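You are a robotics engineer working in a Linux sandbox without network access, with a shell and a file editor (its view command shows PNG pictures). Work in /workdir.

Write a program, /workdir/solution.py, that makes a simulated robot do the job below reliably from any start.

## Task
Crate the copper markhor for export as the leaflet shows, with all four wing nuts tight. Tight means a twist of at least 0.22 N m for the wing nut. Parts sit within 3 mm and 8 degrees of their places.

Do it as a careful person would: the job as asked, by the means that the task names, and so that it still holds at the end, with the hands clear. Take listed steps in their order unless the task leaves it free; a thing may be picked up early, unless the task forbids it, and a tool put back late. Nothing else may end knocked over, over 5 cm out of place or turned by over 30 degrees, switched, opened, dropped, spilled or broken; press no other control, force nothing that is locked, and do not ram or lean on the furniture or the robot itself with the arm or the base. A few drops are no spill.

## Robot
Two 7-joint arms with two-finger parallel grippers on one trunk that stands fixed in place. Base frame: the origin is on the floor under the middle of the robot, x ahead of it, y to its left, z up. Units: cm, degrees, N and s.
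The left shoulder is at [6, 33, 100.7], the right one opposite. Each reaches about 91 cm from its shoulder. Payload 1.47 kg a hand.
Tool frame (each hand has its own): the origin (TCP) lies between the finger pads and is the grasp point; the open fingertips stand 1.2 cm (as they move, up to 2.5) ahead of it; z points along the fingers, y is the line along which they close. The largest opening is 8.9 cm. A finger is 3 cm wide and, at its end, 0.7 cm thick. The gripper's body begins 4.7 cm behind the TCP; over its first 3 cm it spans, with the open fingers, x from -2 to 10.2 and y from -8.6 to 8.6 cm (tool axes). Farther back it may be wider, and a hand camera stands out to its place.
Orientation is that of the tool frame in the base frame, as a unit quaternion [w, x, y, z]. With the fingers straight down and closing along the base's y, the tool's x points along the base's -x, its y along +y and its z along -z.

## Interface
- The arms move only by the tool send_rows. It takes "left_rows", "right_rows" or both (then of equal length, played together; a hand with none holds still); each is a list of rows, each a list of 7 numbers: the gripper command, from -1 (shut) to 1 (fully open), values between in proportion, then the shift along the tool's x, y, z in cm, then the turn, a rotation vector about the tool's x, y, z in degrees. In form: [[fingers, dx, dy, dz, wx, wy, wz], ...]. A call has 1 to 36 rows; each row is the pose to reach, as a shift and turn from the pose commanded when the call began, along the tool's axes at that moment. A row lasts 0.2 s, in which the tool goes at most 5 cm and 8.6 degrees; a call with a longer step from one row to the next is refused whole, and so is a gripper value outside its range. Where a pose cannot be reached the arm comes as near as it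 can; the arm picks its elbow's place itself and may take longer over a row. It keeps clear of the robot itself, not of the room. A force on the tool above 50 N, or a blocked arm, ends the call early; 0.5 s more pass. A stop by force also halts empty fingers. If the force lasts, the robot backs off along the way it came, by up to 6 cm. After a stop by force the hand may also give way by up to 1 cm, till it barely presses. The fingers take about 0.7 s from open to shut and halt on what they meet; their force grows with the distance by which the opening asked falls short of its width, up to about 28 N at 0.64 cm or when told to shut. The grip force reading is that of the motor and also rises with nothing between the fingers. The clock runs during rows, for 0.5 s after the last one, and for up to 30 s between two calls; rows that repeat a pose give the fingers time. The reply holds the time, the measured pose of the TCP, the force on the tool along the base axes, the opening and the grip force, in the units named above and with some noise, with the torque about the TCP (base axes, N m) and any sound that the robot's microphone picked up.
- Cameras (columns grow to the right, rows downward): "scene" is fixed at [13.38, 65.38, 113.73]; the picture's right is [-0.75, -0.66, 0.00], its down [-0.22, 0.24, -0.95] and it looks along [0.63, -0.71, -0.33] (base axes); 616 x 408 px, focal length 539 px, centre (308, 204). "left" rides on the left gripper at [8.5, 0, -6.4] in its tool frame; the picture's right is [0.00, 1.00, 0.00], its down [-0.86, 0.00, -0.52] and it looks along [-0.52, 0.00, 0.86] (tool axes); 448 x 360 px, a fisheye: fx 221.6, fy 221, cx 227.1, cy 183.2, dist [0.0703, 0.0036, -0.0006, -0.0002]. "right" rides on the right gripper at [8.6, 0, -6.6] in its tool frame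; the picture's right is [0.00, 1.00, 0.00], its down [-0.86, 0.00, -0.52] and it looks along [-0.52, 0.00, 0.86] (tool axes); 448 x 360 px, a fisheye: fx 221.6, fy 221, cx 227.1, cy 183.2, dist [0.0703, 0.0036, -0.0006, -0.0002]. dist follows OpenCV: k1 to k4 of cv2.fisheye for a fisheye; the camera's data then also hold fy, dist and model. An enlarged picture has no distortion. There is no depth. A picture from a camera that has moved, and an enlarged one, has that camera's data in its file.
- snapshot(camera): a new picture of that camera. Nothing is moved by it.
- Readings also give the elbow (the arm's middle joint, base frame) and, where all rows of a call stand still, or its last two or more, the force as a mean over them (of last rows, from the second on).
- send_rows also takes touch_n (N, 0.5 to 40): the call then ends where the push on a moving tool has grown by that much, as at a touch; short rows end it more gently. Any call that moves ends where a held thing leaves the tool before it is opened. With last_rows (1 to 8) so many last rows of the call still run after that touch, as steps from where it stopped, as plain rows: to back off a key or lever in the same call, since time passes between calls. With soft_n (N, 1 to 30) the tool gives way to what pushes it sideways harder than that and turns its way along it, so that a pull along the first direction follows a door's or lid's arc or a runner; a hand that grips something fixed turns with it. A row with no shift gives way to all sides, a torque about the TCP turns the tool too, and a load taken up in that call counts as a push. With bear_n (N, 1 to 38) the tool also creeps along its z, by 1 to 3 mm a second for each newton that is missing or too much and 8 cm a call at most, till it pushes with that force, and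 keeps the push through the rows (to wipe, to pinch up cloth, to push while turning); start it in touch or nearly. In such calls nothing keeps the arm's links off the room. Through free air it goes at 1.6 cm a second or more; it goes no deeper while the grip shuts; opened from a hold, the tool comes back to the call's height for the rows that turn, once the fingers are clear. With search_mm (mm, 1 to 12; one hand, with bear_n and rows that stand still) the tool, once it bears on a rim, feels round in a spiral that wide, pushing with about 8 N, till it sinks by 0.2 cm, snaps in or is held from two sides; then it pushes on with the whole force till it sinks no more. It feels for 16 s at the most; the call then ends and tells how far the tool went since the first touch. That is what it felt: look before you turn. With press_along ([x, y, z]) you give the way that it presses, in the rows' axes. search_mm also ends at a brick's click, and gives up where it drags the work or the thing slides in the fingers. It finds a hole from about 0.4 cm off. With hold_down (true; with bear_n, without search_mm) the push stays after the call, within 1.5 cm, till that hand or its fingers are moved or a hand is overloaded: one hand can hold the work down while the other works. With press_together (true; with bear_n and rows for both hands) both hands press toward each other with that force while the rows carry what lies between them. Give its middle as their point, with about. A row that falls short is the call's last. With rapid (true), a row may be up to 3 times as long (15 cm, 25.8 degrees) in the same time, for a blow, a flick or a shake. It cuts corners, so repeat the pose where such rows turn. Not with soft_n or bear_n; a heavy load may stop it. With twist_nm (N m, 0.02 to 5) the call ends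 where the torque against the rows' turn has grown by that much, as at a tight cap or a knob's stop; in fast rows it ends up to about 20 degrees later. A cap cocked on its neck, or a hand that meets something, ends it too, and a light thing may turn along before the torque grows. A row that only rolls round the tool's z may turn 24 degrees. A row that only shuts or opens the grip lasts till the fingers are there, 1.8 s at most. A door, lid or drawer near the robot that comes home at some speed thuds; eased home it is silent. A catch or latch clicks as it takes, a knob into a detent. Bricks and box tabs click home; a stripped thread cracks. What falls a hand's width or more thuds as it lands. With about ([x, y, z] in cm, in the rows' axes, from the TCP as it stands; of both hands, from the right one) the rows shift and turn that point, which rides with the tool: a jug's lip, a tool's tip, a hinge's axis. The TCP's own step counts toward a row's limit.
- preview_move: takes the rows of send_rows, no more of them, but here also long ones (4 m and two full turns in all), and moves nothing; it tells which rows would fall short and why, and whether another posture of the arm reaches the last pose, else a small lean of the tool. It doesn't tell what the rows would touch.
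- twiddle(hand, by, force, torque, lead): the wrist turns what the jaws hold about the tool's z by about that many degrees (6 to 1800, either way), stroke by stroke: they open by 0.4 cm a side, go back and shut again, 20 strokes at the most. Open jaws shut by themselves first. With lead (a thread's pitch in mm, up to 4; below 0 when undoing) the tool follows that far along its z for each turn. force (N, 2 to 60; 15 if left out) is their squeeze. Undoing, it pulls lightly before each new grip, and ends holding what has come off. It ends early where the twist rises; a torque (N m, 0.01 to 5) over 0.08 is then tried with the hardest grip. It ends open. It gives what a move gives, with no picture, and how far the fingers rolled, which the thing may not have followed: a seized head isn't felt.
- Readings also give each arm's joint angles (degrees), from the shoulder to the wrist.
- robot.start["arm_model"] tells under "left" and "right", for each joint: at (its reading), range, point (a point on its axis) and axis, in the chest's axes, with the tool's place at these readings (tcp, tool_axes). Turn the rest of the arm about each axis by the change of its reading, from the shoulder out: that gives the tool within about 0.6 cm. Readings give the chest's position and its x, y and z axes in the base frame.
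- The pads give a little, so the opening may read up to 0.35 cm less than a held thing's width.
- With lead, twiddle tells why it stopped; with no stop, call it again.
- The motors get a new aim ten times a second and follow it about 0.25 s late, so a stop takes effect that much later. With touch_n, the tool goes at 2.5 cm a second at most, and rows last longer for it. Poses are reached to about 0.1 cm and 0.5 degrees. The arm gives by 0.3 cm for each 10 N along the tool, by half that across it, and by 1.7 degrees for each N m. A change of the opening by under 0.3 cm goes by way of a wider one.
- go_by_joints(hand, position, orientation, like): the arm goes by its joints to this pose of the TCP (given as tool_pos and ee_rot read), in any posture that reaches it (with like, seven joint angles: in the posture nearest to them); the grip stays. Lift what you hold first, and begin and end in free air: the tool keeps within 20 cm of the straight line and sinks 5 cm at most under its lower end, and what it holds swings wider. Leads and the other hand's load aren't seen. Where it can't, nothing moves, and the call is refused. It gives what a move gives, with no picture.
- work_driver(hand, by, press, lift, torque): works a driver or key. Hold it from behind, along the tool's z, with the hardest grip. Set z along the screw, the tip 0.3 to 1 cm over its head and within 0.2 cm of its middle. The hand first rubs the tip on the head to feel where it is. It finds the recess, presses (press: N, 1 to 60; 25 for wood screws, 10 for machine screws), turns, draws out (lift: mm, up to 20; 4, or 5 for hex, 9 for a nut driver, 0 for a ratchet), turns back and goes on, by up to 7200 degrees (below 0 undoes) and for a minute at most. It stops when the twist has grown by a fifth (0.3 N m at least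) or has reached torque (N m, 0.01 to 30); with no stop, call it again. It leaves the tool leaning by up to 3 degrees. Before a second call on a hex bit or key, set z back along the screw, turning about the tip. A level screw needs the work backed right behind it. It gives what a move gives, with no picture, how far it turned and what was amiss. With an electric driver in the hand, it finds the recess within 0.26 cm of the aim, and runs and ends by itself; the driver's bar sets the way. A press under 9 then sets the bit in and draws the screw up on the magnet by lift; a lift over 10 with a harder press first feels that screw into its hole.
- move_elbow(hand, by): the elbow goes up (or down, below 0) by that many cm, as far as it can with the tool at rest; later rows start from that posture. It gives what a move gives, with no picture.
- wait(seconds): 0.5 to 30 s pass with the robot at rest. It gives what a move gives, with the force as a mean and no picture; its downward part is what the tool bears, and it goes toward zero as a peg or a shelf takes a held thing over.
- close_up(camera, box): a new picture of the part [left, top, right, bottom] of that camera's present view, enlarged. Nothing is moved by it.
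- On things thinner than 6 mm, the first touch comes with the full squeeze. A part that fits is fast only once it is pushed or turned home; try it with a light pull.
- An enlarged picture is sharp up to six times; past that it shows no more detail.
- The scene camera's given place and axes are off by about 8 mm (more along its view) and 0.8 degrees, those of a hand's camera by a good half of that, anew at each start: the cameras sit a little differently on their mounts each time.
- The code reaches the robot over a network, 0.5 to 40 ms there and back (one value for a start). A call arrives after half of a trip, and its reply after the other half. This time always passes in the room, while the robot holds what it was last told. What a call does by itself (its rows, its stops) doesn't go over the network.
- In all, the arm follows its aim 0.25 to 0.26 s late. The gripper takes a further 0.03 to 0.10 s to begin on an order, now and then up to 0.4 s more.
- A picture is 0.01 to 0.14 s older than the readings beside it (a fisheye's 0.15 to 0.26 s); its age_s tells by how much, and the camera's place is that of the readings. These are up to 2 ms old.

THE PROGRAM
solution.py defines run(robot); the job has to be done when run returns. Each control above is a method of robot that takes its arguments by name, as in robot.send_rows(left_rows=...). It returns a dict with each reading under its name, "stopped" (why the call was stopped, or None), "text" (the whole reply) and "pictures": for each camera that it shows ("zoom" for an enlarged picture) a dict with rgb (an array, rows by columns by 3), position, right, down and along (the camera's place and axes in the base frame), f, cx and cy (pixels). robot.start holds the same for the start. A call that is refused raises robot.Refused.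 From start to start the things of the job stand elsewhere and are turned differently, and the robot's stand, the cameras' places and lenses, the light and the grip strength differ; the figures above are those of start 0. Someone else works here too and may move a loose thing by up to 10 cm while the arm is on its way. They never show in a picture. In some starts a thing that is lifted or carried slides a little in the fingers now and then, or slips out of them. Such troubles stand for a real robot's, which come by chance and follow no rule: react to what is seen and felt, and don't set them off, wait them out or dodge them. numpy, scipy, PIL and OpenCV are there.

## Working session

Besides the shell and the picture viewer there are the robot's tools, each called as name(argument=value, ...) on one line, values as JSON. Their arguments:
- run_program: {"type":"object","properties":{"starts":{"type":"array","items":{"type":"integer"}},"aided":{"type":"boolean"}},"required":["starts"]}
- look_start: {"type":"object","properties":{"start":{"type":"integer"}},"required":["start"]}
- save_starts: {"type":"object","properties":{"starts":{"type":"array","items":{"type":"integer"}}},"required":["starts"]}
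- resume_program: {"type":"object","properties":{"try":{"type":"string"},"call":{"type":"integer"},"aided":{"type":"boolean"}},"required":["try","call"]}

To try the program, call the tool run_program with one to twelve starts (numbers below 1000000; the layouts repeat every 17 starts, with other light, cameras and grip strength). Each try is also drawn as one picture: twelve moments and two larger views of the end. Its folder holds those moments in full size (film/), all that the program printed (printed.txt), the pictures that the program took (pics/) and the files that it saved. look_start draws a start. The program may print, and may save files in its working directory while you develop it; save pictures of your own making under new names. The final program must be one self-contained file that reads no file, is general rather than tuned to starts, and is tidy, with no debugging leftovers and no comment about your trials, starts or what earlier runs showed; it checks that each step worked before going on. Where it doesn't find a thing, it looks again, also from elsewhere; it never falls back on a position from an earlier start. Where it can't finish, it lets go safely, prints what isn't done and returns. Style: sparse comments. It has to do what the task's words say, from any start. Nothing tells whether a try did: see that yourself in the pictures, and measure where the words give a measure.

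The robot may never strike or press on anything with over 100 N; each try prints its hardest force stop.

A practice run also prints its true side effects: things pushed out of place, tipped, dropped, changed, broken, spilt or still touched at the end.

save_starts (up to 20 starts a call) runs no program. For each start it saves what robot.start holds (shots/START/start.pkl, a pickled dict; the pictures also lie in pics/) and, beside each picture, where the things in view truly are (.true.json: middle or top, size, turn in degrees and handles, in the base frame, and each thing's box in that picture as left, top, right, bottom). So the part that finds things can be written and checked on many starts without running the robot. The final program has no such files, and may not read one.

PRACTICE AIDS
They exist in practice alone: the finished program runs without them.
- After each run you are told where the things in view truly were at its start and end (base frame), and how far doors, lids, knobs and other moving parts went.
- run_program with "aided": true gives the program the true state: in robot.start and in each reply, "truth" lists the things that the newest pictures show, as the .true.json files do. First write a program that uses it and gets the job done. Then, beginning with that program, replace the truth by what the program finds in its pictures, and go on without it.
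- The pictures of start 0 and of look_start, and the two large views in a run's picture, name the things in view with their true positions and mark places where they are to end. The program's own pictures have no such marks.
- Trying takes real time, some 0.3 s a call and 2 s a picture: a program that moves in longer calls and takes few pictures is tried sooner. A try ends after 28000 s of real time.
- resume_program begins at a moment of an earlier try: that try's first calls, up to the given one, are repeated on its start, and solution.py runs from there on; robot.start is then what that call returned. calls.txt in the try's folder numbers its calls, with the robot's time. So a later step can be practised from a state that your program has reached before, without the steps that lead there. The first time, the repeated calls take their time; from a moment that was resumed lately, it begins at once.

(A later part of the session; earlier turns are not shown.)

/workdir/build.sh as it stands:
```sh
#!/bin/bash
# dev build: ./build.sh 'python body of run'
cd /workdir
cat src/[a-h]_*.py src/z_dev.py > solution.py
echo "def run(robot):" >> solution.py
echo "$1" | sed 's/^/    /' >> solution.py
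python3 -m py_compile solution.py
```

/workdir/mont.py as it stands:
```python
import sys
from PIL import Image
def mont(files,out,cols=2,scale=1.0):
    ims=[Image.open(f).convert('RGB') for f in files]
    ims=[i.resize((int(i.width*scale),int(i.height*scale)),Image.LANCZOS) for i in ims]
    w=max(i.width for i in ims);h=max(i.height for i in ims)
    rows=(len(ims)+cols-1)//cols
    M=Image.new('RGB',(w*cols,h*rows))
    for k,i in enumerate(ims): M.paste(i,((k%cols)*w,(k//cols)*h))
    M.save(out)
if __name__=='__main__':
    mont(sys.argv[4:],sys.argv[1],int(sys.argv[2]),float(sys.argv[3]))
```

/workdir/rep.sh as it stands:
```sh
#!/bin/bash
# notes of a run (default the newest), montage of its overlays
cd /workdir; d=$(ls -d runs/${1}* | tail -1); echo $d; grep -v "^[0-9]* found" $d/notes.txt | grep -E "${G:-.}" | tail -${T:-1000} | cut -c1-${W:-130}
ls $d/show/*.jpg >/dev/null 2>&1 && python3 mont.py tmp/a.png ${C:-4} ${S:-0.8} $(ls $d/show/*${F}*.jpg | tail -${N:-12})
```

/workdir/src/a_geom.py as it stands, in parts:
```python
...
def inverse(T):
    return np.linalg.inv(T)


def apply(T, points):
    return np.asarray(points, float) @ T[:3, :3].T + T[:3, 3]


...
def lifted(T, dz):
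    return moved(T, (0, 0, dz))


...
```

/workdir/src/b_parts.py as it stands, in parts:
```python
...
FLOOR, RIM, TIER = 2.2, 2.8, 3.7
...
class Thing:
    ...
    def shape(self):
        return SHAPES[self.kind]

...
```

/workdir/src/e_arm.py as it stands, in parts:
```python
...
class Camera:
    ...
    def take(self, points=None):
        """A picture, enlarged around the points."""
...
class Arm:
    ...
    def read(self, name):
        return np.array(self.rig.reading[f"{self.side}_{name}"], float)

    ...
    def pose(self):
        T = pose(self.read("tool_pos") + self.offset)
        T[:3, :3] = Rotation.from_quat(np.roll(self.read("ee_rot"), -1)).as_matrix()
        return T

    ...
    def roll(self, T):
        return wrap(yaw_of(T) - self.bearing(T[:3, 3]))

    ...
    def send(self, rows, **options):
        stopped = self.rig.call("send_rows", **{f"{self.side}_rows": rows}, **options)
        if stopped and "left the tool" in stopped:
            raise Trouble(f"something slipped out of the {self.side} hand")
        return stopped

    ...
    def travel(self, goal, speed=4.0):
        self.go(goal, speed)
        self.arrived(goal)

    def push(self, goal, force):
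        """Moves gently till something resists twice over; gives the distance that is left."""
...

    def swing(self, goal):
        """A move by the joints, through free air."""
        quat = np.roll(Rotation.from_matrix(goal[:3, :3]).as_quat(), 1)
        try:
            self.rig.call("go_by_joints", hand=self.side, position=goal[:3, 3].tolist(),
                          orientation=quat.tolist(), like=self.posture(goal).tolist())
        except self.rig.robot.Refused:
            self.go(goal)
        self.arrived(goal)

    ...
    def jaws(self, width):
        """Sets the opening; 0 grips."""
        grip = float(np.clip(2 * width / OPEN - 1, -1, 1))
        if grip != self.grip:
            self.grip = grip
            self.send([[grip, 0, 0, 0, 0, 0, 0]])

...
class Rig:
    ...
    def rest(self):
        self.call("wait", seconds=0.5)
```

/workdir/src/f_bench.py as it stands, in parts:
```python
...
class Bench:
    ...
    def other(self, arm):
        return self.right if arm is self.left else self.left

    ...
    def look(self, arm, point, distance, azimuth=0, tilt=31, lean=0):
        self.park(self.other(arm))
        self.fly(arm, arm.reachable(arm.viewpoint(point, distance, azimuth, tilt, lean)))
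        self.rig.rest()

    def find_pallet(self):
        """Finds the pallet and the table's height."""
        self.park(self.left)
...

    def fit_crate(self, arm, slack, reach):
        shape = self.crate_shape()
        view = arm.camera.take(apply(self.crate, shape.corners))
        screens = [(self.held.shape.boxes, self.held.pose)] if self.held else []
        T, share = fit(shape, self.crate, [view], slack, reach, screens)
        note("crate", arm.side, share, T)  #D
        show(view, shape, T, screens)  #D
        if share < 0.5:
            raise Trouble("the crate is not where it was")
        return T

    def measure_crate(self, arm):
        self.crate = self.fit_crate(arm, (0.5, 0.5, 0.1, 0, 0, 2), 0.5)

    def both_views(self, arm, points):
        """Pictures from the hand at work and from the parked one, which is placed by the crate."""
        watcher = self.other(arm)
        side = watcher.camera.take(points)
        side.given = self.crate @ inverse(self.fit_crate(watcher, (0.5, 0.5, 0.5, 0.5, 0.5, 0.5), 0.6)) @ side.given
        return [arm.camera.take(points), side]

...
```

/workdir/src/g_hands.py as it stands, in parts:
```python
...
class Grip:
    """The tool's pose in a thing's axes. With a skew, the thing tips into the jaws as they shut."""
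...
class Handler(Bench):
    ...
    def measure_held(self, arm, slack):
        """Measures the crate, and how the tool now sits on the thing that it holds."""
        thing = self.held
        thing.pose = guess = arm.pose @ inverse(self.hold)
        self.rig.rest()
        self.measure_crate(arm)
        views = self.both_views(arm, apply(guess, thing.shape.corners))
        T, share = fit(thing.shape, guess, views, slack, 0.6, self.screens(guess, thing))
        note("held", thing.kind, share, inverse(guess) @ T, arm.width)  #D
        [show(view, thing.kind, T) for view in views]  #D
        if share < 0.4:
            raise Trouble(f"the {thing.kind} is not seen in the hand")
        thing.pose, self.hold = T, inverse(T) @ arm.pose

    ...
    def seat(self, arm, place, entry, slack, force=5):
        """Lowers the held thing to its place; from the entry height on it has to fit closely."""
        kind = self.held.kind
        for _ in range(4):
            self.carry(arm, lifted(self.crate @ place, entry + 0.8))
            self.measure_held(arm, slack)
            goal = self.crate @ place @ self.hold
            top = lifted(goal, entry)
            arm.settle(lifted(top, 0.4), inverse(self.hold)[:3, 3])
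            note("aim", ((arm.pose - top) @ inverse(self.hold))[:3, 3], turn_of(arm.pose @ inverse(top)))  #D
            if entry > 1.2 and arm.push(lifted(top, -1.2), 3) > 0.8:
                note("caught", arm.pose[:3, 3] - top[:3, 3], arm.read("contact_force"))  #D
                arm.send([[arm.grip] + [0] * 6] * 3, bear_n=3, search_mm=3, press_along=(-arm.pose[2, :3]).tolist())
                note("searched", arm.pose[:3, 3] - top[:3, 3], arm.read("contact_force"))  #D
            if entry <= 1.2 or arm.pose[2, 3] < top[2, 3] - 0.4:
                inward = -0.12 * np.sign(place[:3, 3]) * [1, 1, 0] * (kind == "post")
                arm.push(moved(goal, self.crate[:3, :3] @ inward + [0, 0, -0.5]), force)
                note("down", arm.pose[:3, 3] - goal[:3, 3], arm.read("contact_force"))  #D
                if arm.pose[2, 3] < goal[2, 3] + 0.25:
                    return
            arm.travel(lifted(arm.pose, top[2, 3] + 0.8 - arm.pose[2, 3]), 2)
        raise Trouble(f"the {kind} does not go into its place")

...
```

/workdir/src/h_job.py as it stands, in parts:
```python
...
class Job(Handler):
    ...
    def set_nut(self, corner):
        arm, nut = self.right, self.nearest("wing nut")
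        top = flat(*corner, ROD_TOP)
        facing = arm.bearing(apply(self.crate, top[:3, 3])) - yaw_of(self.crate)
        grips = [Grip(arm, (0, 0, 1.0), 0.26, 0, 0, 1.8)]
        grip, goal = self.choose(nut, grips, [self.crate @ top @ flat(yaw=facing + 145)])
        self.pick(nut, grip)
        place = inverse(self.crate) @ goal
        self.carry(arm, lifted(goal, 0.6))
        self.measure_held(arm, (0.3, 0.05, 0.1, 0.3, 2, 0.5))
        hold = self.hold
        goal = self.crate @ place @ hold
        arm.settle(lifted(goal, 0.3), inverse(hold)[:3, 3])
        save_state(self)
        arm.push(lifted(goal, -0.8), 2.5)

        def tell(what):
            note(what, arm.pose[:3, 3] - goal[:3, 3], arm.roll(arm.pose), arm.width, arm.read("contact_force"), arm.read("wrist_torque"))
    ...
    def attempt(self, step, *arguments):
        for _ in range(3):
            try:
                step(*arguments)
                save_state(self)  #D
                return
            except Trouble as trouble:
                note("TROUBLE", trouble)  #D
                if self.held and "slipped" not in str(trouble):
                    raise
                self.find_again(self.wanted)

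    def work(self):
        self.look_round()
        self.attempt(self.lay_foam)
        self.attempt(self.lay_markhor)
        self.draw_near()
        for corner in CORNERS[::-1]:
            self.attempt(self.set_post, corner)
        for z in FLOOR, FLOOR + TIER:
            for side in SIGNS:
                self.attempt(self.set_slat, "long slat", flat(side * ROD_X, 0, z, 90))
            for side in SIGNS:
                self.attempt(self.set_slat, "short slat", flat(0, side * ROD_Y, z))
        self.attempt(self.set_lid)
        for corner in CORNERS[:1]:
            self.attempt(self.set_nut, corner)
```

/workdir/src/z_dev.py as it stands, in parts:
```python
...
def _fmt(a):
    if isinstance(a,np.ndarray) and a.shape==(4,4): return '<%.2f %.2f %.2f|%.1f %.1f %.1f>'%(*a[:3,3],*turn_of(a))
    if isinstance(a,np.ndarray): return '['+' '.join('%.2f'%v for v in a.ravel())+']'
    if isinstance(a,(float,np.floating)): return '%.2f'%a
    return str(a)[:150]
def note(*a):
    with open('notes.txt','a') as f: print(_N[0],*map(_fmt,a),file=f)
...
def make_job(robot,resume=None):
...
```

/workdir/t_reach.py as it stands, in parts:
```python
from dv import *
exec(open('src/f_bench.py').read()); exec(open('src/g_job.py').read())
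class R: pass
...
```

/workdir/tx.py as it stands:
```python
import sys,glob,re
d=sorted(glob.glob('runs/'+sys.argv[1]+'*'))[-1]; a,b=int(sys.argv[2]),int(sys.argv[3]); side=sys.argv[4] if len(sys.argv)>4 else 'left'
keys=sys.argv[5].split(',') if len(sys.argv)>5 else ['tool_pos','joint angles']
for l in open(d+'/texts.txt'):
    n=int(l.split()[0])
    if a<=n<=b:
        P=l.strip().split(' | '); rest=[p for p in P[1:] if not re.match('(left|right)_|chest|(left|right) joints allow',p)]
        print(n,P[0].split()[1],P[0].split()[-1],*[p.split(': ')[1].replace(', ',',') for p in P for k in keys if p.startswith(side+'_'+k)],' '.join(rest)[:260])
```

```bash
cd /workdir && T=32 N=8 ./rep.sh 020_start1; grep -n -A100 "choose lid" runs/020_start3/notes.txt | cut -c1-140 | head -30;  grep -A100 "choose lid" runs/020_start6/notes.txt | cut -c1-140 | head -40
```

```text
runs/020_start1
174 aim [-0.02 0.00 0.34] [-0.14 0.09 -0.12]
176 down [0.07 -0.02 0.04] [1.50 -0.50 0.40]
180 crate left 0.80 <57.45 -4.83 73.83|0.0 0.0 0.1>
182 crate right 0.77 <57.49 -5.04 73.75|-0.1 0.1 0.0>
183 confirm post 0.87 <-0.08 -0.10 0.03|-0.1 0.5 0.5>
183 == state saved; real 216 s, clock 232
183 choose post left <-0.64 0.00 7.60|178.5 -0.0 23.5> <63.83 -14.15 76.03|0.0 0.0 0.1> 0.66
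189 check post 0.98 <-0.07 -0.02 0.00|0.0 0.0 0.8>
193 gripped post 2.58 <0.13 0.04 -0.17|0.1 0.0 -0.3> [0.20 0.50 1.80]
194 carry [8.65 10.94 13.07 13.07 13.07 13.10]
199 crate left 0.73 <57.53 -5.00 73.80|0.0 0.0 0.3>
201 crate right 0.77 <57.45 -5.08 73.80|-0.1 0.1 -0.0>
202 held post 0.97 <-0.15 -0.13 0.13|0.5 0.7 0.7> 2.58
207 aim [0.04 0.00 0.42] [0.12 0.08 0.25]
209 down [-0.04 0.07 8.10] [-0.30 -0.40 0.60]
213 crate left 0.73 <57.52 -4.94 73.82|0.0 0.0 0.3>
215 crate right 0.76 <57.46 -5.01 73.76|-0.1 0.2 -0.0>
216 held post 0.94 <0.01 0.02 0.03|-0.1 -0.0 0.1> 2.58
221 aim [-0.10 0.00 0.34] [0.05 0.28 -0.16]
223 down [-0.02 0.05 8.02] [1.10 -0.80 -1.10]
227 crate left 0.73 <57.48 -4.88 73.80|0.0 0.0 0.4>
229 crate right 0.80 <57.42 -4.97 73.79|-0.0 0.2 0.0>
230 held post 0.94 <0.02 0.00 -0.04|-0.1 -0.2 0.1> 2.58
231 aim [0.04 -0.01 0.38] [-0.08 0.23 -0.02]
233 down [0.03 -0.06 8.06] [-0.40 0.00 0.60]
237 crate left 0.72 <57.48 -4.88 73.80|0.0 0.0 0.4>
239 crate right 0.80 <57.42 -4.97 73.79|0.0 0.2 0.0>
240 held post 0.95 <-0.01 -0.01 -0.00|-0.0 0.2 0.2> 2.58
245 aim [-0.04 -0.05 0.47] [0.14 -0.31 0.13]
247 down [-0.05 0.11 8.02] [0.00 -0.80 -1.20]
248 TROUBLE the post does not go into its place
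248 FAILED Trouble the post does not go into its place
232:564 choose lid right <3.00 1.01 4.02|156.0 0.0 0.0> <57.08 -5.19 83.50|0.0 0.0 90.6> 0.65
233-569 check lid 0.93 <-0.02 -0.05 0.05|0.0 0.0 -0.1>
234-572 gripped lid 0.01 <0.13 0.38 -0.59|-0.6 0.1 0.0> [-0.20 -0.30 6.20]
235-572 TROUBLE the lid was not gripped
236-583 found lid 0.51 0.95 <88.08 -31.24 73.96|0.0 0.0 90.9>
237-586 crate right 0.59 <57.08 -5.16 73.89|0.0 0.0 0.6>
238-586 TROUBLE there is no way to grip the lid
239-595 found lid 0.49 0.96 <88.09 -31.24 73.96|0.0 0.0 90.9>
240-598 crate right 0.60 <57.07 -5.16 73.87|0.0 0.0 0.6>
241-598 TROUBLE there is no way to grip the lid
242-607 found lid 0.48 0.95 <88.10 -31.25 73.95|0.0 0.0 90.9>
243-607 choose wing nut right <0.00 0.00 3.46|180.0 0.0 0.0> <50.82 -14.57 85.60|0.0 0.0 167.4> 0.63
244-612 check wing nut 0.97 <-0.19 -0.19 0.00|0.0 0.0 -4.1>
245-615 gripped wing nut 1.41 <-0.13 -0.18 0.17|0.3 -0.0 0.1> [0.20 0.60 -0.50]
246-615 TROUBLE the wing nut was not gripped
247-618   ~  ['heard: thud']
248-626 found wing nut 0.34 0.46 <67.86 -20.52 73.71|0.0 0.0 26.0>
249-626 TROUBLE there is no way to grip the wing nut
250-635 found wing nut 0.32 0.46 <67.90 -20.44 73.67|0.0 0.0 23.8>
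251-635 choose wing nut right <0.00 0.00 3.46|180.0 0.0 0.0> <50.82 -14.57 85.60|0.0 0.0 167.4> -0.08
252-640 check wing nut 0.64 <-0.62 -0.03 0.00|0.0 0.0 0.0>
253-642 TROUBLE the fingers met something at the wing nut
254-653 found wing nut 0.38 0.46 <67.90 -20.45 73.64|0.0 0.0 23.3>
556 choose lid right <3.00 0.00 3.42|180.0 0.0 0.0> <57.08 -5.07 83.45|0.0 0.0 91.3> 0.65
561 check lid 0.87 <-0.10 0.04 -0.00|0.0 0.0 0.1>
565 gripped lid 2.78 <-0.01 -0.03 -0.03|-0.2 -0.3 0.2> [-1.40 -1.20 2.80]
566 carry [2.23 3.05 13.07 13.07 13.08 13.08]
570 crate right 0.63 <57.05 -4.99 73.80|0.0 0.0 1.5>
572 crate left 0.75 <57.05 -5.02 73.59|0.5 -0.1 1.1>
573 held lid 0.84 <-0.05 0.06 0.11|-0.3 0.5 -0.2> 2.78
574 aim [-0.01 -0.02 0.39] [0.23 0.31 -0.22]
577 down [-0.04 0.01 0.20] [0.00 0.30 -0.40]
581 crate right 0.46 <56.93 -4.98 73.77|0.0 0.0 1.2>
581 TROUBLE the crate is not where it was
601 FAILED ValueError min() iterable argument is empty
```

View /workdir/tmp/a.png

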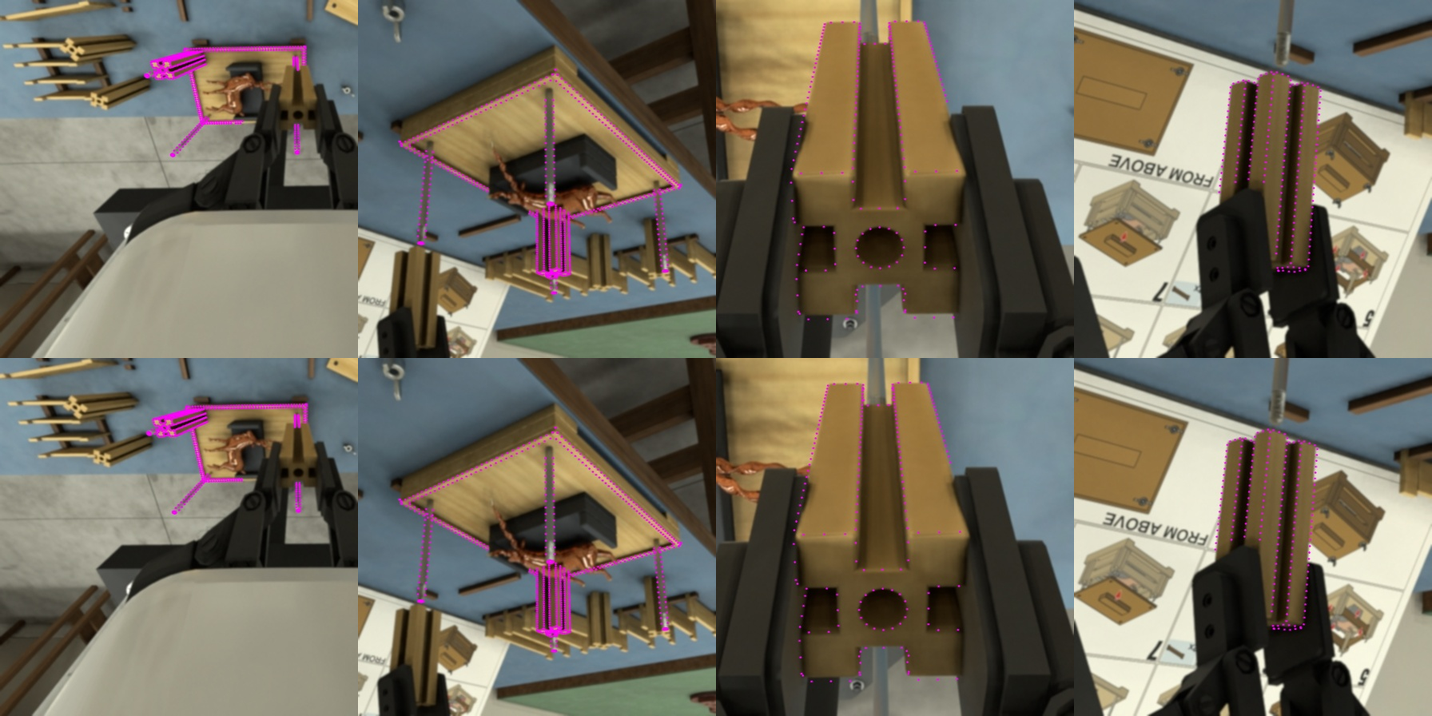

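```bash
cd /workdir && python3 tx.py 020_start1 207 210 left tool_pos,contact; python3 tx.py 020_start1 222 223 left tool_pos,contact; python3 tx.py 020_start3 570 572 right tool_pos,contact,gripper_w;  python3 tx.py 020_start3 612 618 right tool_pos,contact,gripper_w; grep -E "caught|searched|~|confirm" runs/020_start[36]/notes.txt | cut -c16-120
```

```text
207 send_rows 259.8 [63.4,-14.29,93.67] [-0.6,0.5,-0.3] 
208 send_rows 261.0 [63.25,-14.21,92.05] [-0.3,-0.1,-1.5] 
209 send_rows 262.1 [63.3,-14.2,91.82] [-0.3,-0.4,0.6] stopped in row 2 (left hand): the force on the tool changed by as much as was asked; the commanded pose now lies on the row's line, as far along as the tool got
210 send_rows 263.0 [63.36,-14.18,94.11] [0.6,-0.4,-0.1] 
222 send_rows 271.4 [63.32,-14.19,92.03] [-0.3,-0.6,-0.1] 
223 send_rows 272.5 [63.34,-14.18,91.73] [1.1,-0.8,-1.1] stopped in row 2 (left hand): the force on the tool changed by as much as was asked; the commanded pose now lies on the row's line, as far along as the tool got
570 send_rows 679.9 [84.55,-28.44,80.6] [-0.3,0.2,0.5] 4.27 
571 send_rows 681.9 [85.56,-28.32,78.06] [-0.7,-1.0,0.8] 4.27 stopped in row 3 (right hand): the force on the tool changed by as much as was asked; the commanded pose now lies on the row's line, as far along as the tool got
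572 send_rows 683.0 [85.81,-28.24,78.66] [-0.2,-0.3,6.2] 0.01 
612 close_up own 
613 send_rows 728.4 [71.34,-20.77,80.32] [1.0,0.7,1.3] 2.07 
614 send_rows 730.1 [71.11,-20.79,77.08] [0.0,-0.5,0.6] 2.07 
615 send_rows 731.0 [71.05,-20.84,77.08] [0.2,0.6,-0.5] 1.41 
616 send_rows 732.8 [71.07,-20.81,91.98] [-0.1,0.1,-0.4] 1.41 
617 go_by_joints 735.5 [58.25,-24.78,99.73] [0.4,0.5,-0.1] 1.41 
618 send_rows 736.8 [58.26,-24.8,99.77] [0.0,0.5,-0.4] 8.87 heard: thud
/notes.txt:90 confirm foam 0.77 <-0.07 0.03 0.12|1.6 0.1 -0.1>
/notes.txt:120 confirm markhor 0.59 <-0.01 -0.12 0.12|-0.4 -1.1 -0.1>
/notes.txt:207 confirm post 0.94 <0.03 -0.08 0.01|0.1 0.2 -0.8>
/notes.txt:241 caught [0.11 0.05 -0.12] [-0.70 0.30 0.00]
/notes.txt:242 searched [-0.00 -0.04 -7.97] [0.40 0.20 -0.20]
/notes.txt:251 confirm post 0.97 <0.02 0.05 0.07|0.0 0.1 -0.5>
/notes.txt:272 caught [0.03 -0.04 -0.31] [0.10 -0.30 -0.80]
/notes.txt:273 searched [0.03 -0.05 -8.29] [-0.20 0.00 0.40]
/notes.txt:281 confirm post 0.96 <-0.05 -0.04 -0.05|-0.1 0.3 0.2>
/notes.txt:309 confirm post 0.97 <0.05 0.06 0.15|0.1 -0.0 -0.4>
/notes.txt:343 confirm long slat 0.84 <-0.00 0.11 0.18|2.0 -0.1 0.1>
/notes.txt:371 confirm long slat 0.92 <-0.08 -0.05 0.02|-0.7 0.1 -0.2>
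/notes.txt:401 confirm short slat 0.84 <0.20 -0.08 0.12|-1.2 -0.4 0.5>
/notes.txt:430 confirm short slat 0.70 <0.00 0.04 -0.01|-0.7 0.1 0.7>
/notes.txt:463 confirm long slat 0.88 <0.17 0.00 0.08|-0.2 -0.6 0.1>
/notes.txt:495 confirm long slat 0.96 <-0.00 0.00 -0.07|-0.1 -0.0 0.1>
/notes.txt:517 caught [-0.05 0.00 0.07] [-0.20 0.10 1.10]
/notes.txt:518 searched [0.13 0.23 -3.71] [-2.70 -2.20 2.30]
/notes.txt:526 confirm short slat 0.93 <-0.02 -0.07 0.06|-0.5 -0.4 0.3>
/notes.txt:558 confirm short slat 0.89 <-0.04 -0.09 0.02|-0.5 -0.1 0.3>
/notes.txt:618   ~  ['heard: thud']
/notes.txt:109 confirm foam 0.76 <0.02 0.03 0.11|1.5 0.0 0.0>
/notes.txt:136 confirm markhor 0.60 <0.08 0.01 0.16|-0.4 -1.1 0.4>
/notes.txt:194 confirm post 0.92 <-0.06 -0.07 0.02|-0.1 0.4 -0.7>
/notes.txt:223 confirm post 0.97 <0.06 0.03 0.08|-0.2 0.2 0.5>
/notes.txt:250 confirm post 0.93 <0.06 -0.05 0.05|-0.2 0.2 -0.3>
/notes.txt:292 confirm post 0.97 <-0.01 0.02 0.11|-0.2 -0.1 -0.1>
/notes.txt:323 confirm long slat 0.91 <0.02 0.05 0.12|0.5 -0.2 -0.0>
/notes.txt:350 confirm long slat 0.93 <-0.04 -0.11 -0.01|-2.1 0.2 0.1>
/notes.txt:382 confirm short slat 0.90 <0.15 -0.10 0.02|-1.5 -0.5 0.3>
/notes.txt:428 confirm short slat 0.83 <0.03 -0.06 0.05|-0.5 -0.4 -1.0>
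/notes.txt:459 confirm long slat 0.93 <0.12 -0.05 -0.01|0.4 -0.3 0.3>
/notes.txt:491 confirm long slat 0.96 <-0.04 0.03 0.04|-0.8 -0.4 0.2>
/notes.txt:521 confirm short slat 0.94 <0.04 -0.00 0.02|0.2 -0.7 0.1>
/notes.txt:550 confirm short slat 0.96 <0.11 0.02 0.08|0.3 -0.3 0.0>
```

```bash
cd /workdir && python3 - <<'E'
s=open('src/g_hands.py').read()
a=s.index("            if entry > 1.2 and arm.push"); b=s.index("            arm.travel(lifted(arm.pose, top[2, 3] + 0.8")
s=s[:a]+'''            for _ in range(3):
                arm.push(lifted(goal, -0.5), force)
                note("down", arm.pose[:3, 3] - goal[:3, 3], arm.read("contact_force"))  #D
                if arm.pose[2, 3] > goal[2, 3] + 0.25 and entry > 1.2 and not arm.feel_in(3, 3):
                    break
                if arm.pose[2, 3] < goal[2, 3] + 0.25:
                    return
'''+s[b:]
s=s.replace('''        self.rig.rest()
        self.measure_crate(arm)
        goal = self.crate @ place
        views = self.both_views(arm, apply(goal, thing.shape.corners))''','''        self.rig.rest()
        self.measure_crate(arm, thing)
        goal = self.crate @ place
        views = self.both_views(arm, thing)''')
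s=s.replace('''        self.measure_crate(arm)
        views = self.both_views(arm, apply(guess, thing.shape.corners))''','''        self.measure_crate(arm, thing)
        views = self.both_views(arm, thing)''')
open('src/g_hands.py','w').write(s)
s=open('src/f_bench.py').read()
s=s.replace("def fit_crate(self, arm, slack, reach):","def fit_crate(self, arm, slack, reach, before=None):")
s=s.replace("screens = [(self.held.shape.boxes, self.held.pose)] if self.held else []","screens = [(before.shape.boxes, before.pose)] if before else []")
s=s.replace('''    def measure_crate(self, arm):
        self.crate = self.fit_crate(arm, (0.5, 0.5, 0.1, 0, 0, 2), 0.5)''','''    def measure_crate(self, arm, before=None):
        self.crate = self.fit_crate(arm, (0.5, 0.5, 0.1, 0, 0, 2), 0.5, before)''')
s=s.replace('''    def both_views(self, arm, points):''','''    def both_views(self, arm, thing):''').replace('''        watcher = self.other(arm)
        side = watcher.camera.take(points)
        side.given = self.crate @ inverse(self.fit_crate(watcher, (0.5, 0.5, 0.5, 0.5, 0.5, 0.5), 0.6)) @ side.given''','''        watcher, points = self.other(arm), apply(thing.pose, thing.shape.corners)
        side = watcher.camera.take(points)
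        side.given = self.crate @ inverse(self.fit_crate(watcher, (0.5,) * 6, 0.6, thing)) @ side.given''')
open('src/f_bench.py','w').write(s)
s=open('src/e_arm.py').read()
s=s.replace('''    def swing(self''','''    def feel_in(self, force, search):
        """Feels round for the way down; tells whether the tool sank."""
        before = self.pose
        self.send([[self.grip] + [0] * 6] * 3, bear_n=force, search_mm=search, press_along=(-before[2, :3]).tolist())
        note("felt", (self.pose - before)[:3, 3], self.read("contact_force"))  #D
        return self.pose[2, 3] < before[2, 3] - 0.2

    def swing(self''')
open('src/e_arm.py','w').write(s)
s=open('src/h_job.py').read()
s=s.replace("Grip(arm, (0, 0, 1.0), 0.26, 0, 0, 1.8)","Grip(arm, (0, 0, 0.35), 1.41, 0, 0, 1.2)")
s=s.replace("self.measure_held(arm, (0.3, 0.05, 0.1, 0.3, 2, 0.5))","self.measure_held(arm, (0.3, 0.1, 0.2, 1, 4, 8))")
s=s.replace('''        for z in FLOOR, FLOOR + TIER:''','''        for z in (FLOOR, FLOOR + TIER)[:0]:''')
open('src/h_job.py','w').write(s)
E
./build.sh 'job=make_job(robot); dev(job.work)' && echo ok
```

```text
ok
```

run_program(starts=[1,6])

```text
start 1: the program ran to its end; ended at 365 s after 298 calls; force stops 0; side effects: cr post2 is still touched; picture: runs/021_start1/film.png
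truly, at the start (base frame, cm): foam bed middle [58.2, 3.6, 75.6], turned -89.0 degrees; copper markhor miniature middle [56.1, -9.0, 76.0], turned 2.0 degrees; grooved post middle [57.6, 18.8, 77.7], turned -113.0 degrees; grooved post middle [69.0, 14.6, 77.7], turned -87.0 degrees; grooved post middle [66.4, 19.5, 77.7], turned -51.0 degrees; grooved post middle [58.3, 11.1, 77.7], turned -65.0 degrees; long slat middle [72.3, 28.1, 75.8], turned -82.0 degrees; long slat middle [77.0, 25.0, 75.8], turned -90.0 degrees; long slat middle [80.5, 25.0, 75.8], turned -90.0 degrees; long slat middle [84.0, 25.0, 75.8], turned -90.0 degrees; short slat middle [56.0, 31.5, 75.8], turned -90.0 degrees; short slat middle [59.5, 31.5, 75.8], turned -90.0 degrees; short slat middle [63.0, 31.5, 75.8], turned -90.0 degrees; short slat middle [66.5, 31.5, 75.8], turned -90.0 degrees; crate lid middle [75.1, -32.7, 75.2], turned -114.0 degrees; wing nut middle [55.7, -25.4, 74.9], turned -124.0 degrees
truly, at the end (base frame, cm): foam bed middle [57.4, -4.7, 77.8], turned -90.0 degrees; copper markhor miniature middle [57.2, -5.3, 79.6], turned 0.0 degrees; grooved post middle [50.9, 4.6, 79.9], turned -89.0 degrees; grooved post middle [63.8, -14.0, 79.9], turned -90.0 degrees; grooved post middle [51.2, -14.8, 90.0], turned -88.0 degrees; grooved post middle [63.8, 4.7, 79.9], turned 1.0 degrees; long slat middle [72.3, 28.1, 75.8], turned -82.0 degrees; long slat middle [77.0, 25.0, 75.8], turned -90.0 degrees; long slat middle [80.5, 25.0, 75.8], turned -90.0 degrees; long slat middle [84.0, 25.0, 75.8], turned -90.0 degrees; short slat middle [56.0, 31.5, 75.8], turned -90.0 degrees; short slat middle [59.5, 31.5, 75.8], turned -90.0 degrees; short slat middle [63.0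, 31.5, 75.8], turned -90.0 degrees; short slat middle [66.5, 31.5, 75.8], turned -90.0 degrees; crate lid middle [75.1, -32.7, 75.2], turned -114.0 degrees; wing nut middle [55.7, -25.4, 74.9], turned -124.0 degrees
FAILED the crate is not where it was

start 6: the program ran to its end; ended at 452 s after 354 calls; force stops 0; side effects: none; picture: runs/021_start6/film.png
truly, at the start (base frame, cm): foam bed middle [57.8, 5.7, 75.6], turned -85.0 degrees; copper markhor miniature middle [59.3, -12.6, 76.0], turned 8.0 degrees; grooved post middle [53.8, 18.7, 77.7], turned -113.0 degrees; grooved post middle [52.6, 13.8, 77.7], turned -78.0 degrees; grooved post middle [68.5, 19.8, 77.7], turned -98.0 degrees; grooved post middle [66.0, 13.4, 77.7], turned -87.0 degrees; long slat middle [72.0, 22.5, 75.8], turned -91.0 degrees; long slat middle [87.9, 24.6, 75.8], turned -83.0 degrees; long slat middle [76.3, 26.8, 75.8], turned -96.0 degrees; long slat middle [92.5, 24.2, 75.8], turned -100.0 degrees; short slat middle [56.0, 31.5, 75.8], turned -90.0 degrees; short slat middle [59.5, 31.5, 75.8], turned -90.0 degrees; short slat middle [63.0, 31.5, 75.8], turned -90.0 degrees; short slat middle [66.5, 31.5, 75.8], turned -90.0 degrees; crate lid middle [73.4, -37.1, 75.2], turned -96.0 degrees; wing nut middle [58.7, -26.1, 74.9], turned -63.0 degrees
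truly, at the end (base frame, cm): foam bed middle [57.4, -5.0, 77.8], turned -89.0 degrees; copper markhor miniature middle [57.3, -5.6, 79.6], turned 1.0 degrees; grooved post middle [50.8, 4.2, 79.9], turned -89.0 degrees; grooved post middle [63.6, 4.5, 79.9], turned 2.0 degrees; grooved post middle [51.2, -14.5, 79.9], turned -179.0 degrees; grooved post middle [64.0, -14.3, 79.9], turned -89.0 degrees; long slat middle [72.0, 22.5, 75.8], turned -91.0 degrees; long slat middle [87.9, 24.6, 75.8], turned -83.0 degrees; long slat middle [76.3, 26.8, 75.8], turned -96.0 degrees; long slat middle [92.5, 24.2, 75.8], turned -100.0 degrees; short slat middle [56.0, 31.5, 75.8], turned -90.0 degrees; short slat middle [59.5, 31.5, 75.8], turned -90.0 degrees; short slat middle [63.0, 31.5, 75.8], turned -90.0 degrees; short slat middle [66.5, 31.5, 75.8], turned -90.0 degrees; crate lid middle [57.4, -5.1, 84.8], turned -89.0 degrees; wing nut middle [51.2, -14.6, 85.5], turned -50.0 degrees
```

```bash
cd /workdir && T=34 N=6 C=3 ./rep.sh 021_start1; grep -A100 "choose lid" runs/021_start6/notes.txt | cut -c1-140 | head -60
```

```text
runs/021_start1
221 crate right 0.79 <57.27 -5.20 73.89|-0.0 -0.2 1.2>
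222 held post 0.93 <0.01 -0.14 0.15|-0.1 0.8 0.7> 2.61
227 aim [-0.05 0.05 0.37] [0.06 0.39 -0.18]
229 down [-0.03 -0.11 0.07] [-0.10 -1.00 4.30]
233 crate left 0.66 <57.40 -5.11 73.87|0.0 0.0 0.6>
235 crate right 0.79 <57.23 -5.29 73.89|-0.1 -0.2 0.8>
236 confirm post 0.95 <-0.05 -0.04 0.07|-0.1 0.5 0.7>
236 == state saved; real 246 s, clock 281
236 choose post left <0.00 0.00 7.68|180.0 0.0 0.0> <50.95 4.16 76.07|0.0 0.0 0.6> 0.69
242 check post 1.00 <-0.00 -0.12 -0.00|0.0 0.0 -0.4>
246 gripped post 2.62 <-0.13 -0.02 -0.05|0.0 0.0 -0.5> [-0.40 0.50 0.80]
247 carry [2.33 2.33 2.33 4.09 13.05 13.05]
251 crate left 0.70 <57.14 -5.10 74.02|0.0 0.0 0.5>
253 crate right 0.81 <57.23 -5.33 73.90|-0.3 -0.2 0.8>
254 held post 0.94 <0.01 -0.05 -0.14|-0.0 0.2 -0.1> 2.62
259 aim [-0.01 -0.13 0.37] [-0.12 -0.26 -0.18]
262 down [0.01 -0.21 -0.10] [1.10 1.00 0.20]
266 crate left 0.93 <57.23 -5.26 73.92|0.0 0.0 0.6>
268 crate right 0.80 <57.23 -5.56 73.95|-0.3 -0.2 1.1>
269 confirm post 0.93 <-0.04 -0.04 0.04|-0.1 0.1 -0.3>
269 == state saved; real 282 s, clock 314
269 choose post left <0.00 0.00 7.68|180.0 0.0 0.0> <50.98 -14.67 76.12|0.0 0.0 -89.4> 0.67
275 check post 1.00 <-0.01 -0.05 0.00|0.0 0.0 -0.1>
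278 gripped post 2.59 <-0.04 -0.10 0.06|-0.5 0.1 -0.1> [-0.30 0.90 0.60]
279 carry [2.26 2.26 13.07 13.07 13.07 13.10]
283 crate left 0.88 <57.32 -5.34 73.88|0.0 0.0 0.9>
285 crate right 0.88 <57.20 -5.56 73.97|-0.2 -0.1 1.2>
286 held post 0.89 <0.12 0.02 -0.01|-0.2 -0.8 -0.3> 2.59
291 aim [-0.04 -0.03 0.32] [0.02 0.35 -0.34]
293 down [-0.03 0.12 0.29] [-0.40 0.60 0.10]
294 felt [-0.26 0.34 -0.02] [-2.40 -0.80 4.40]
298 crate left 0.45 <57.32 -5.29 73.94|0.0 0.0 0.4>
298 TROUBLE the crate is not where it was
298 FAILED Trouble the crate is not where it was
275 choose lid right <3.00 0.00 3.42|180.0 0.0 0.0> <57.32 -5.08 83.40|0.0 0.0 90.6> 0.65
280 check lid 0.92 <-0.11 -0.01 0.01|0.0 0.0 -0.0>
283 gripped lid 2.82 <-0.02 0.02 -0.03|0.0 -0.0 0.1> [-0.20 0.60 0.90]
284 carry [2.23 4.13 13.07 13.07 13.08 13.08]
288 crate right 0.65 <57.32 -5.02 73.78|0.0 0.0 0.7>
290 crate left 0.77 <57.30 -5.05 73.66|0.1 0.1 0.7>
291 held lid 0.86 <0.07 -0.02 0.05|-0.0 0.0 -0.1> 2.82
292 aim [-0.03 0.02 0.43] [-0.35 -0.04 -0.35]
294 down [0.04 0.05 0.10] [0.00 -1.40 -0.10]
298 crate right 0.57 <57.37 -5.02 73.72|0.0 0.0 0.7>
300 crate left 0.86 <57.31 -5.02 73.63|0.2 0.0 0.7>
301 confirm lid 0.81 <0.03 -0.01 0.18|0.0 0.2 -0.0>
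301 == state saved; real 323 s, clock 359
301 choose wing nut right <0.00 0.00 2.85|180.0 0.0 0.0> <51.14 -14.44 85.45|0.0 0.0 167.3> 0.52
307 check wing nut 1.00 <-0.19 -0.14 0.00|0.0 0.0 -0.9>
310 gripped wing nut 1.40 <0.02 -0.04 -0.01|-0.1 -0.1 0.1> [0.70 0.00 -0.20]
311 carry [2.18 2.18 6.57 11.27 12.65 12.65]
315 crate right 0.68 <57.37 -5.02 73.81|0.0 0.0 0.8>
317 crate left 0.74 <57.32 -5.08 73.78|-0.0 0.1 0.8>
318 held wing nut 0.89 <0.09 -0.01 0.07|-0.0 0.2 -0.7> 1.40
323 == state saved; real 347 s, clock 390
324 touch [-0.06 -0.09 -0.83] 145.68 1.40 [0.30 0.10 -1.90] [-0.01 0.02 -0.05]
325 first [0.21 0.01 -0.95] -160.55 1.40 [3.00 1.80 3.60] [0.08 -0.06 0.00]
327 pull 0.62
327 pulled [-0.06 -0.11 -0.97] -160.75 1.40 [-2.80 -1.10 0.80] [-0.03 0.09 0.01]
331 regrip [0.04 -0.08 -0.91] 164.89 1.29 [0.20 -0.20 0.20] [-0.04 -0.04 -0.04]
332 stroke [0.16 -0.09 -1.01] -165.21 1.29 [1.30 -0.90 3.10] [0.03 -0.17 0.01]
335 regrip [0.03 -0.07 -1.16] 165.21 1.32 [1.20 -1.60 1.20] [-0.06 -0.06 -0.04]
336 stroke [0.08 -0.10 -1.25] -165.23 1.32 [2.80 -0.30 1.70] [-0.01 -0.03 0.01]
339 regrip [-0.01 -0.06 -1.36] 165.41 1.32 [-1.80 -2.00 2.10] [-0.02 0.04 0.00]
340   ~ row 26 (right hand): the torque grew by the amount asked []
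340 stroke [-0.05 -0.01 -1.44] -84.74 1.32 [-0.40 -0.30 0.40] [-0.02 -0.02 -0.01]
340 stopped in row 26 (right hand): the torque grew by the amount asked; the commanded pose is now the measured one
341 rest [-0.05 -0.01 -1.44] -84.64 1.32 [-0.40 0.10 0.90] [-0.01 0.00 -0.01]
342 step [-0.05 -0.01 -1.44] -85.41 1.32 [-0.30 -0.80 0.50] [0.00 0.00 0.01]
343 step [-0.05 -0.00 -1.44] -86.40 1.32 [0.00 0.20 -0.30] [-0.01 0.02 0.10]
344 step [-0.05 -0.00 -1.44] -87.07 1.32 [0.50 -0.70 -0.50] [0.00 0.02 0.13]
345 step [-0.05 -0.00 -1.44] -88.31 1.32 [-0.10 -0.30 -0.80] [0.03 0.00 0.14]
346 step [-0.05 -0.01 -1.44] -89.13 1.32 [-0.60 -0.20 0.20] [-0.01 0.05 0.13]
347 step [-0.05 -0.00 -1.44] -90.06 1.32 [-0.30 0.40 0.00] [0.02 -0.02 0.12]
351 crate right 0.76 <57.32 -5.02 73.75|0.0 0.0 1.3>
353 crate left 0.73 <57.31 -5.02 73.76|-0.4 0.1 1.2>
354 confirm wing nut 0.63 <-0.20 -0.02 0.18|0.4 1.0 7.3>
354 == state saved; real 489 s, clock 451
```

View /workdir/tmp/a.png

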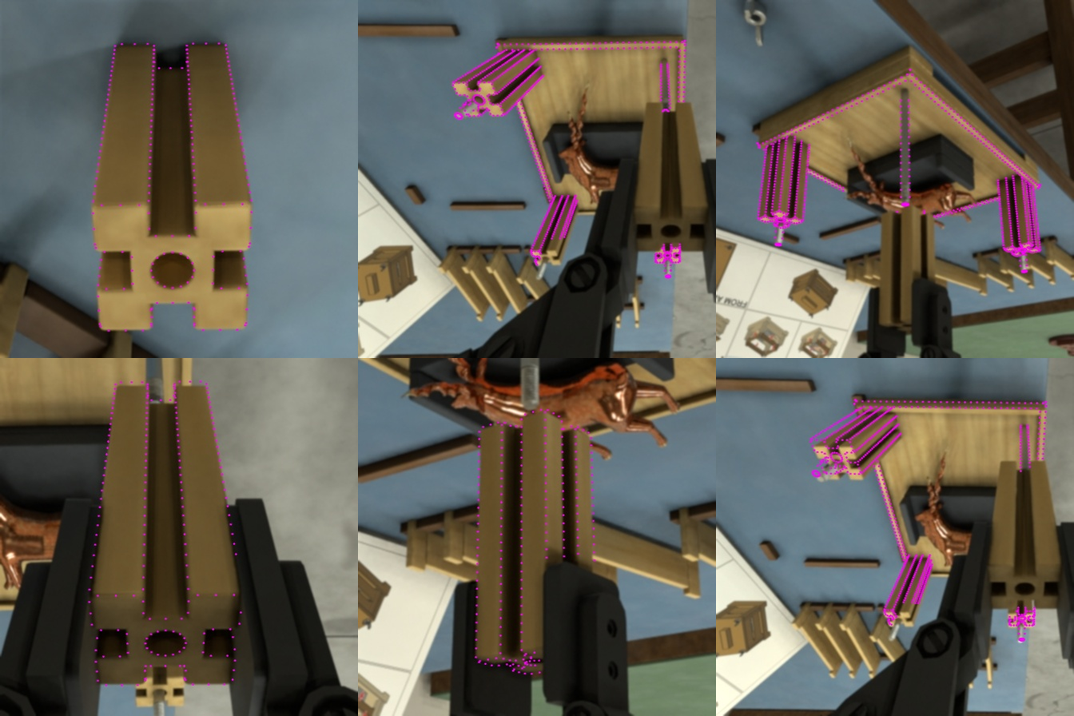

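```bash
cd /workdir && cat > tmp/body.py <<'E'
job=make_job(robot,('021_start6',323)); arm=job.right; goal=lifted(arm.pose,-0.3)
def tell(what):
    print(what,_fmt(arm.pose[:3,3]-goal[:3,3]),'%.1f'%arm.roll(arm.pose),arm.width,_fmt(arm.read("contact_force")),_fmt(arm.read("wrist_torque")))
def truth():
    r=robot.snapshot(camera='left'); print([(t['name'][:9],[round(v,2) for v in t['middle']],t.get('turn')) for t in r['truth'] if t['name'] in('wing nut','crate lid')] if 0 else [t for t in r['truth'] if 'nut' in str(t) or 'lid' in str(t)])
arm.push(lifted(goal,-1.4),3); tell('touch'); truth()
arm.send([[-1,0,0,0,0,0,0]]*4,bear_n=2); tell('bear')
for k in range(12):
    st=arm.send([[-1,0,0,0,0,0,15*j] for j in range(1,13)],bear_n=1.5,twist_nm=0.12); tell('stroke')
    if st: break
    arm.jaws(4.4); arm.send([[arm.grip,0,0,0,0,0,-20*j] for j in range(1,10)]); arm.jaws(0); tell('regrip')
truth()
for k in range(24):
    arm.send([[-1,0,0,0,0,0,1.5],[-1,0,0,0,0,0,3],[-1,0,0,0,0,0,3],[-1,0,0,0,0,0,3]]); tell('step')
    if arm.read('wrist_torque')[2]>0.45: break
truth()
E
./build.sh "$(cat tmp/body.py)"
```

```text
(no output)
```

resume_program(try="021_start6", call=323, aided=true)

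```text
start 6: the program ran to its end; ended at 507 s after 78 calls; force stops 0; side effects: cr nut0 is still touched; cr lid is still touched; picture: runs/022_start6/film.png
truly, at the start (base frame, cm): foam bed middle [57.8, 5.7, 75.6], turned -85.0 degrees; copper markhor miniature middle [59.3, -12.6, 76.0], turned 8.0 degrees; grooved post middle [53.8, 18.7, 77.7], turned -113.0 degrees; grooved post middle [52.6, 13.8, 77.7], turned -78.0 degrees; grooved post middle [68.5, 19.8, 77.7], turned -98.0 degrees; grooved post middle [66.0, 13.4, 77.7], turned -87.0 degrees; long slat middle [72.0, 22.5, 75.8], turned -91.0 degrees; long slat middle [87.9, 24.6, 75.8], turned -83.0 degrees; long slat middle [76.3, 26.8, 75.8], turned -96.0 degrees; long slat middle [92.5, 24.2, 75.8], turned -100.0 degrees; short slat middle [56.0, 31.5, 75.8], turned -90.0 degrees; short slat middle [59.5, 31.5, 75.8], turned -90.0 degrees; short slat middle [63.0, 31.5, 75.8], turned -90.0 degrees; short slat middle [66.5, 31.5, 75.8], turned -90.0 degrees; crate lid middle [73.4, -37.1, 75.2], turned -96.0 degrees; wing nut middle [58.7, -26.1, 74.9], turned -63.0 degrees
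truly, at the end (base frame, cm): foam bed middle [57.4, -5.0, 77.8], turned -89.0 degrees; copper markhor miniature middle [57.3, -5.6, 79.6], turned 1.0 degrees; grooved post middle [50.8, 4.2, 79.9], turned -87.0 degrees; grooved post middle [79.8, 3.3, 75.3], turned -79.0 degrees; grooved post middle [55.2, -13.5, 77.5], turned 26.0 degrees; long slat middle [72.0, 22.5, 75.8], turned -91.0 degrees; long slat middle [87.9, 24.6, 75.8], turned -83.0 degrees; long slat middle [76.3, 26.8, 75.8], turned -96.0 degrees; long slat middle [92.5, 24.2, 75.8], turned -100.0 degrees; short slat middle [56.0, 31.5, 75.8], turned -90.0 degrees; short slat middle [59.5, 31.5, 75.8], turned -90.0 degrees; short slat middle [63.0, 31.5, 75.8], turned -90.0 degrees; short slat middle [66.5, 31.5, 75.8], turned -90.0 degrees; crate lid middle [57.4, -5.0, 85.1], turned -89.0 degrees; wing nut middle [51.2, -14.6, 85.3], turned 115.0 degrees; crate pallet middle [57.4, -5.0, 79.8], turned -89.0 degrees
03 -0.08 -0.05]
regrip [-0.01 -0.03 -1.48] 145.7 1.32 [-0.40 -0.50 3.20] [0.01 0.03 0.07]
stroke [-0.05 -0.02 -1.53] -34.5 1.32 [0.30 -0.30 1.30] [-0.02 -0.09 -0.03]
regrip [-0.06 -0.02 -1.56] 145.6 1.32 [0.40 0.60 -0.10] [-0.02 0.03 0.01]
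[{'name': 'crate lid', 'centre': [57.4, -5.0, 85.1], 'size': [21.4, 15.4, 2.4], 'yaw': -89.0, 'tilt': 4, 'foot_top_z': [83.2, 87.0]}, {'name': 'wing nut', 'centre': [51.2, -14.6, 85.3], 'size': [3.4, 1.4, 1.8], 'yaw': -174.0, 'tilt': 0, 'foot_top_z': [84.4, 86.2]}]
step [-0.05 -0.02 -1.56] 142.8 1.32 [0.80 1.00 0.00] [0.03 0.04 0.00]
step [-0.05 -0.02 -1.56] 139.5 1.32 [-0.60 0.90 0.50] [-0.01 0.03 0.04]
step [-0.05 -0.02 -1.56] 136.7 1.32 [-0.10 -0.20 0.00] [-0.01 0.02 0.05]
step [-0.05 -0.02 -1.56] 133.7 1.32 [0.90 0.50 0.50] [0.02 0.01 -0.01]
step [-0.05 -0.02 -1.56] 130.7 1.32 [-0.40 0.20 -0.50] [0.01 -0.02 0.04]
step [-0.05 -0.02 -1.56] 127.7 1.32 [-0.30 0.30 0.20] [-0.05 -0.01 0.01]
step [-0.05 -0.02 -1.56] 124.6 1.32 [0.20 0.90 -0.90] [0.03 0.04 0.05]
step [-0.05 -0.02 -1.56] 121.5 1.32 [-0.40 -0.10 -0.20] [0.01 -0.07 0.02]
step [-0.05 -0.02 -1.56] 118.7 1.32 [-0.10 0.10 0.10] [0.00 0.01 0.01]
step [-0.05 -0.02 -1.56] 115.5 1.32 [-0.10 0.10 -0.20] [-0.02 0.05 0.00]
step [-0.05 -0.01 -1.56] 112.6 1.32 [-0.60 -0.60 0.70] [0.04 0.02 0.02]
step [-0.05 -0.01 -1.57] 109.5 1.32 [-1.80 0.30 0.00] [-0.03 -0.07 0.02]
step [-0.05 -0.01 -1.57] 106.6 1.32 [-0.70 0.00 0.20] [0.10 -0.07 -0.01]
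step [-0.05 -0.01 -1.57] 103.6 1.32 [0.60 0.10 0.00] [-0.01 0.01 0.05]
step [-0.05 -0.01 -1.57] 100.6 1.32 [-0.90 -0.60 -0.20] [0.06 -0.04 -0.05]
step [-0.05 -0.01 -1.57] 97.5 1.32 [0.40 0.20 0.30] [0.00 -0.02 0.01]
step [-0.06 -0.01 -1.57] 94.6 1.32 [-0.20 -0.50 1.00] [-0.02 -0.07 -0.01]
step [-0.06 -0.01 -1.57] 91.5 1.32 [-1.10 -0.10 0.30] [0.05 -0.05 -0.02]
step [-0.06 -0.01 -1.57] 88.6 1.32 [-0.10 0.50 0.90] [0.03 -0.02 -0.01]
step [-0.05 -0.02 -1.57] 85.4 1.32 [-1.40 2.40 0.70] [-0.05 -0.02 0.02]
step [-0.04 -0.03 -1.57] 82.6 1.32 [-0.40 0.50 0.80] [0.03 0.01 0.00]
step [-0.04 -0.02 -1.57] 79.6 1.32 [0.50 1.10 -0.40] [-0.01 0.01 0.00]
step [-0.04 -0.02 -1.58] 76.6 1.32 [-0.60 -0.20 0.70] [0.02 0.05 0.05]
step [-0.04 -0.02 -1.58] 73.8 1.32 [0.00 0.10 0.50] [-0.06 -0.01 0.04]
[{'name': 'crate lid', 'centre': [57.4, -5.0, 85.1], 'size': [21.4, 15.4, 2.4], 'yaw': -89.0, 'tilt': 4, 'foot_top_z': [83.2, 87.0]}, {'name': 'wing nut', 'centre': [51.2, -14.6, 85.3], 'size': [3.4, 1.4, 1.8], 'yaw': 115.0, 'tilt': 0, 'foot_top_z': [84.4, 86.2]}]
```

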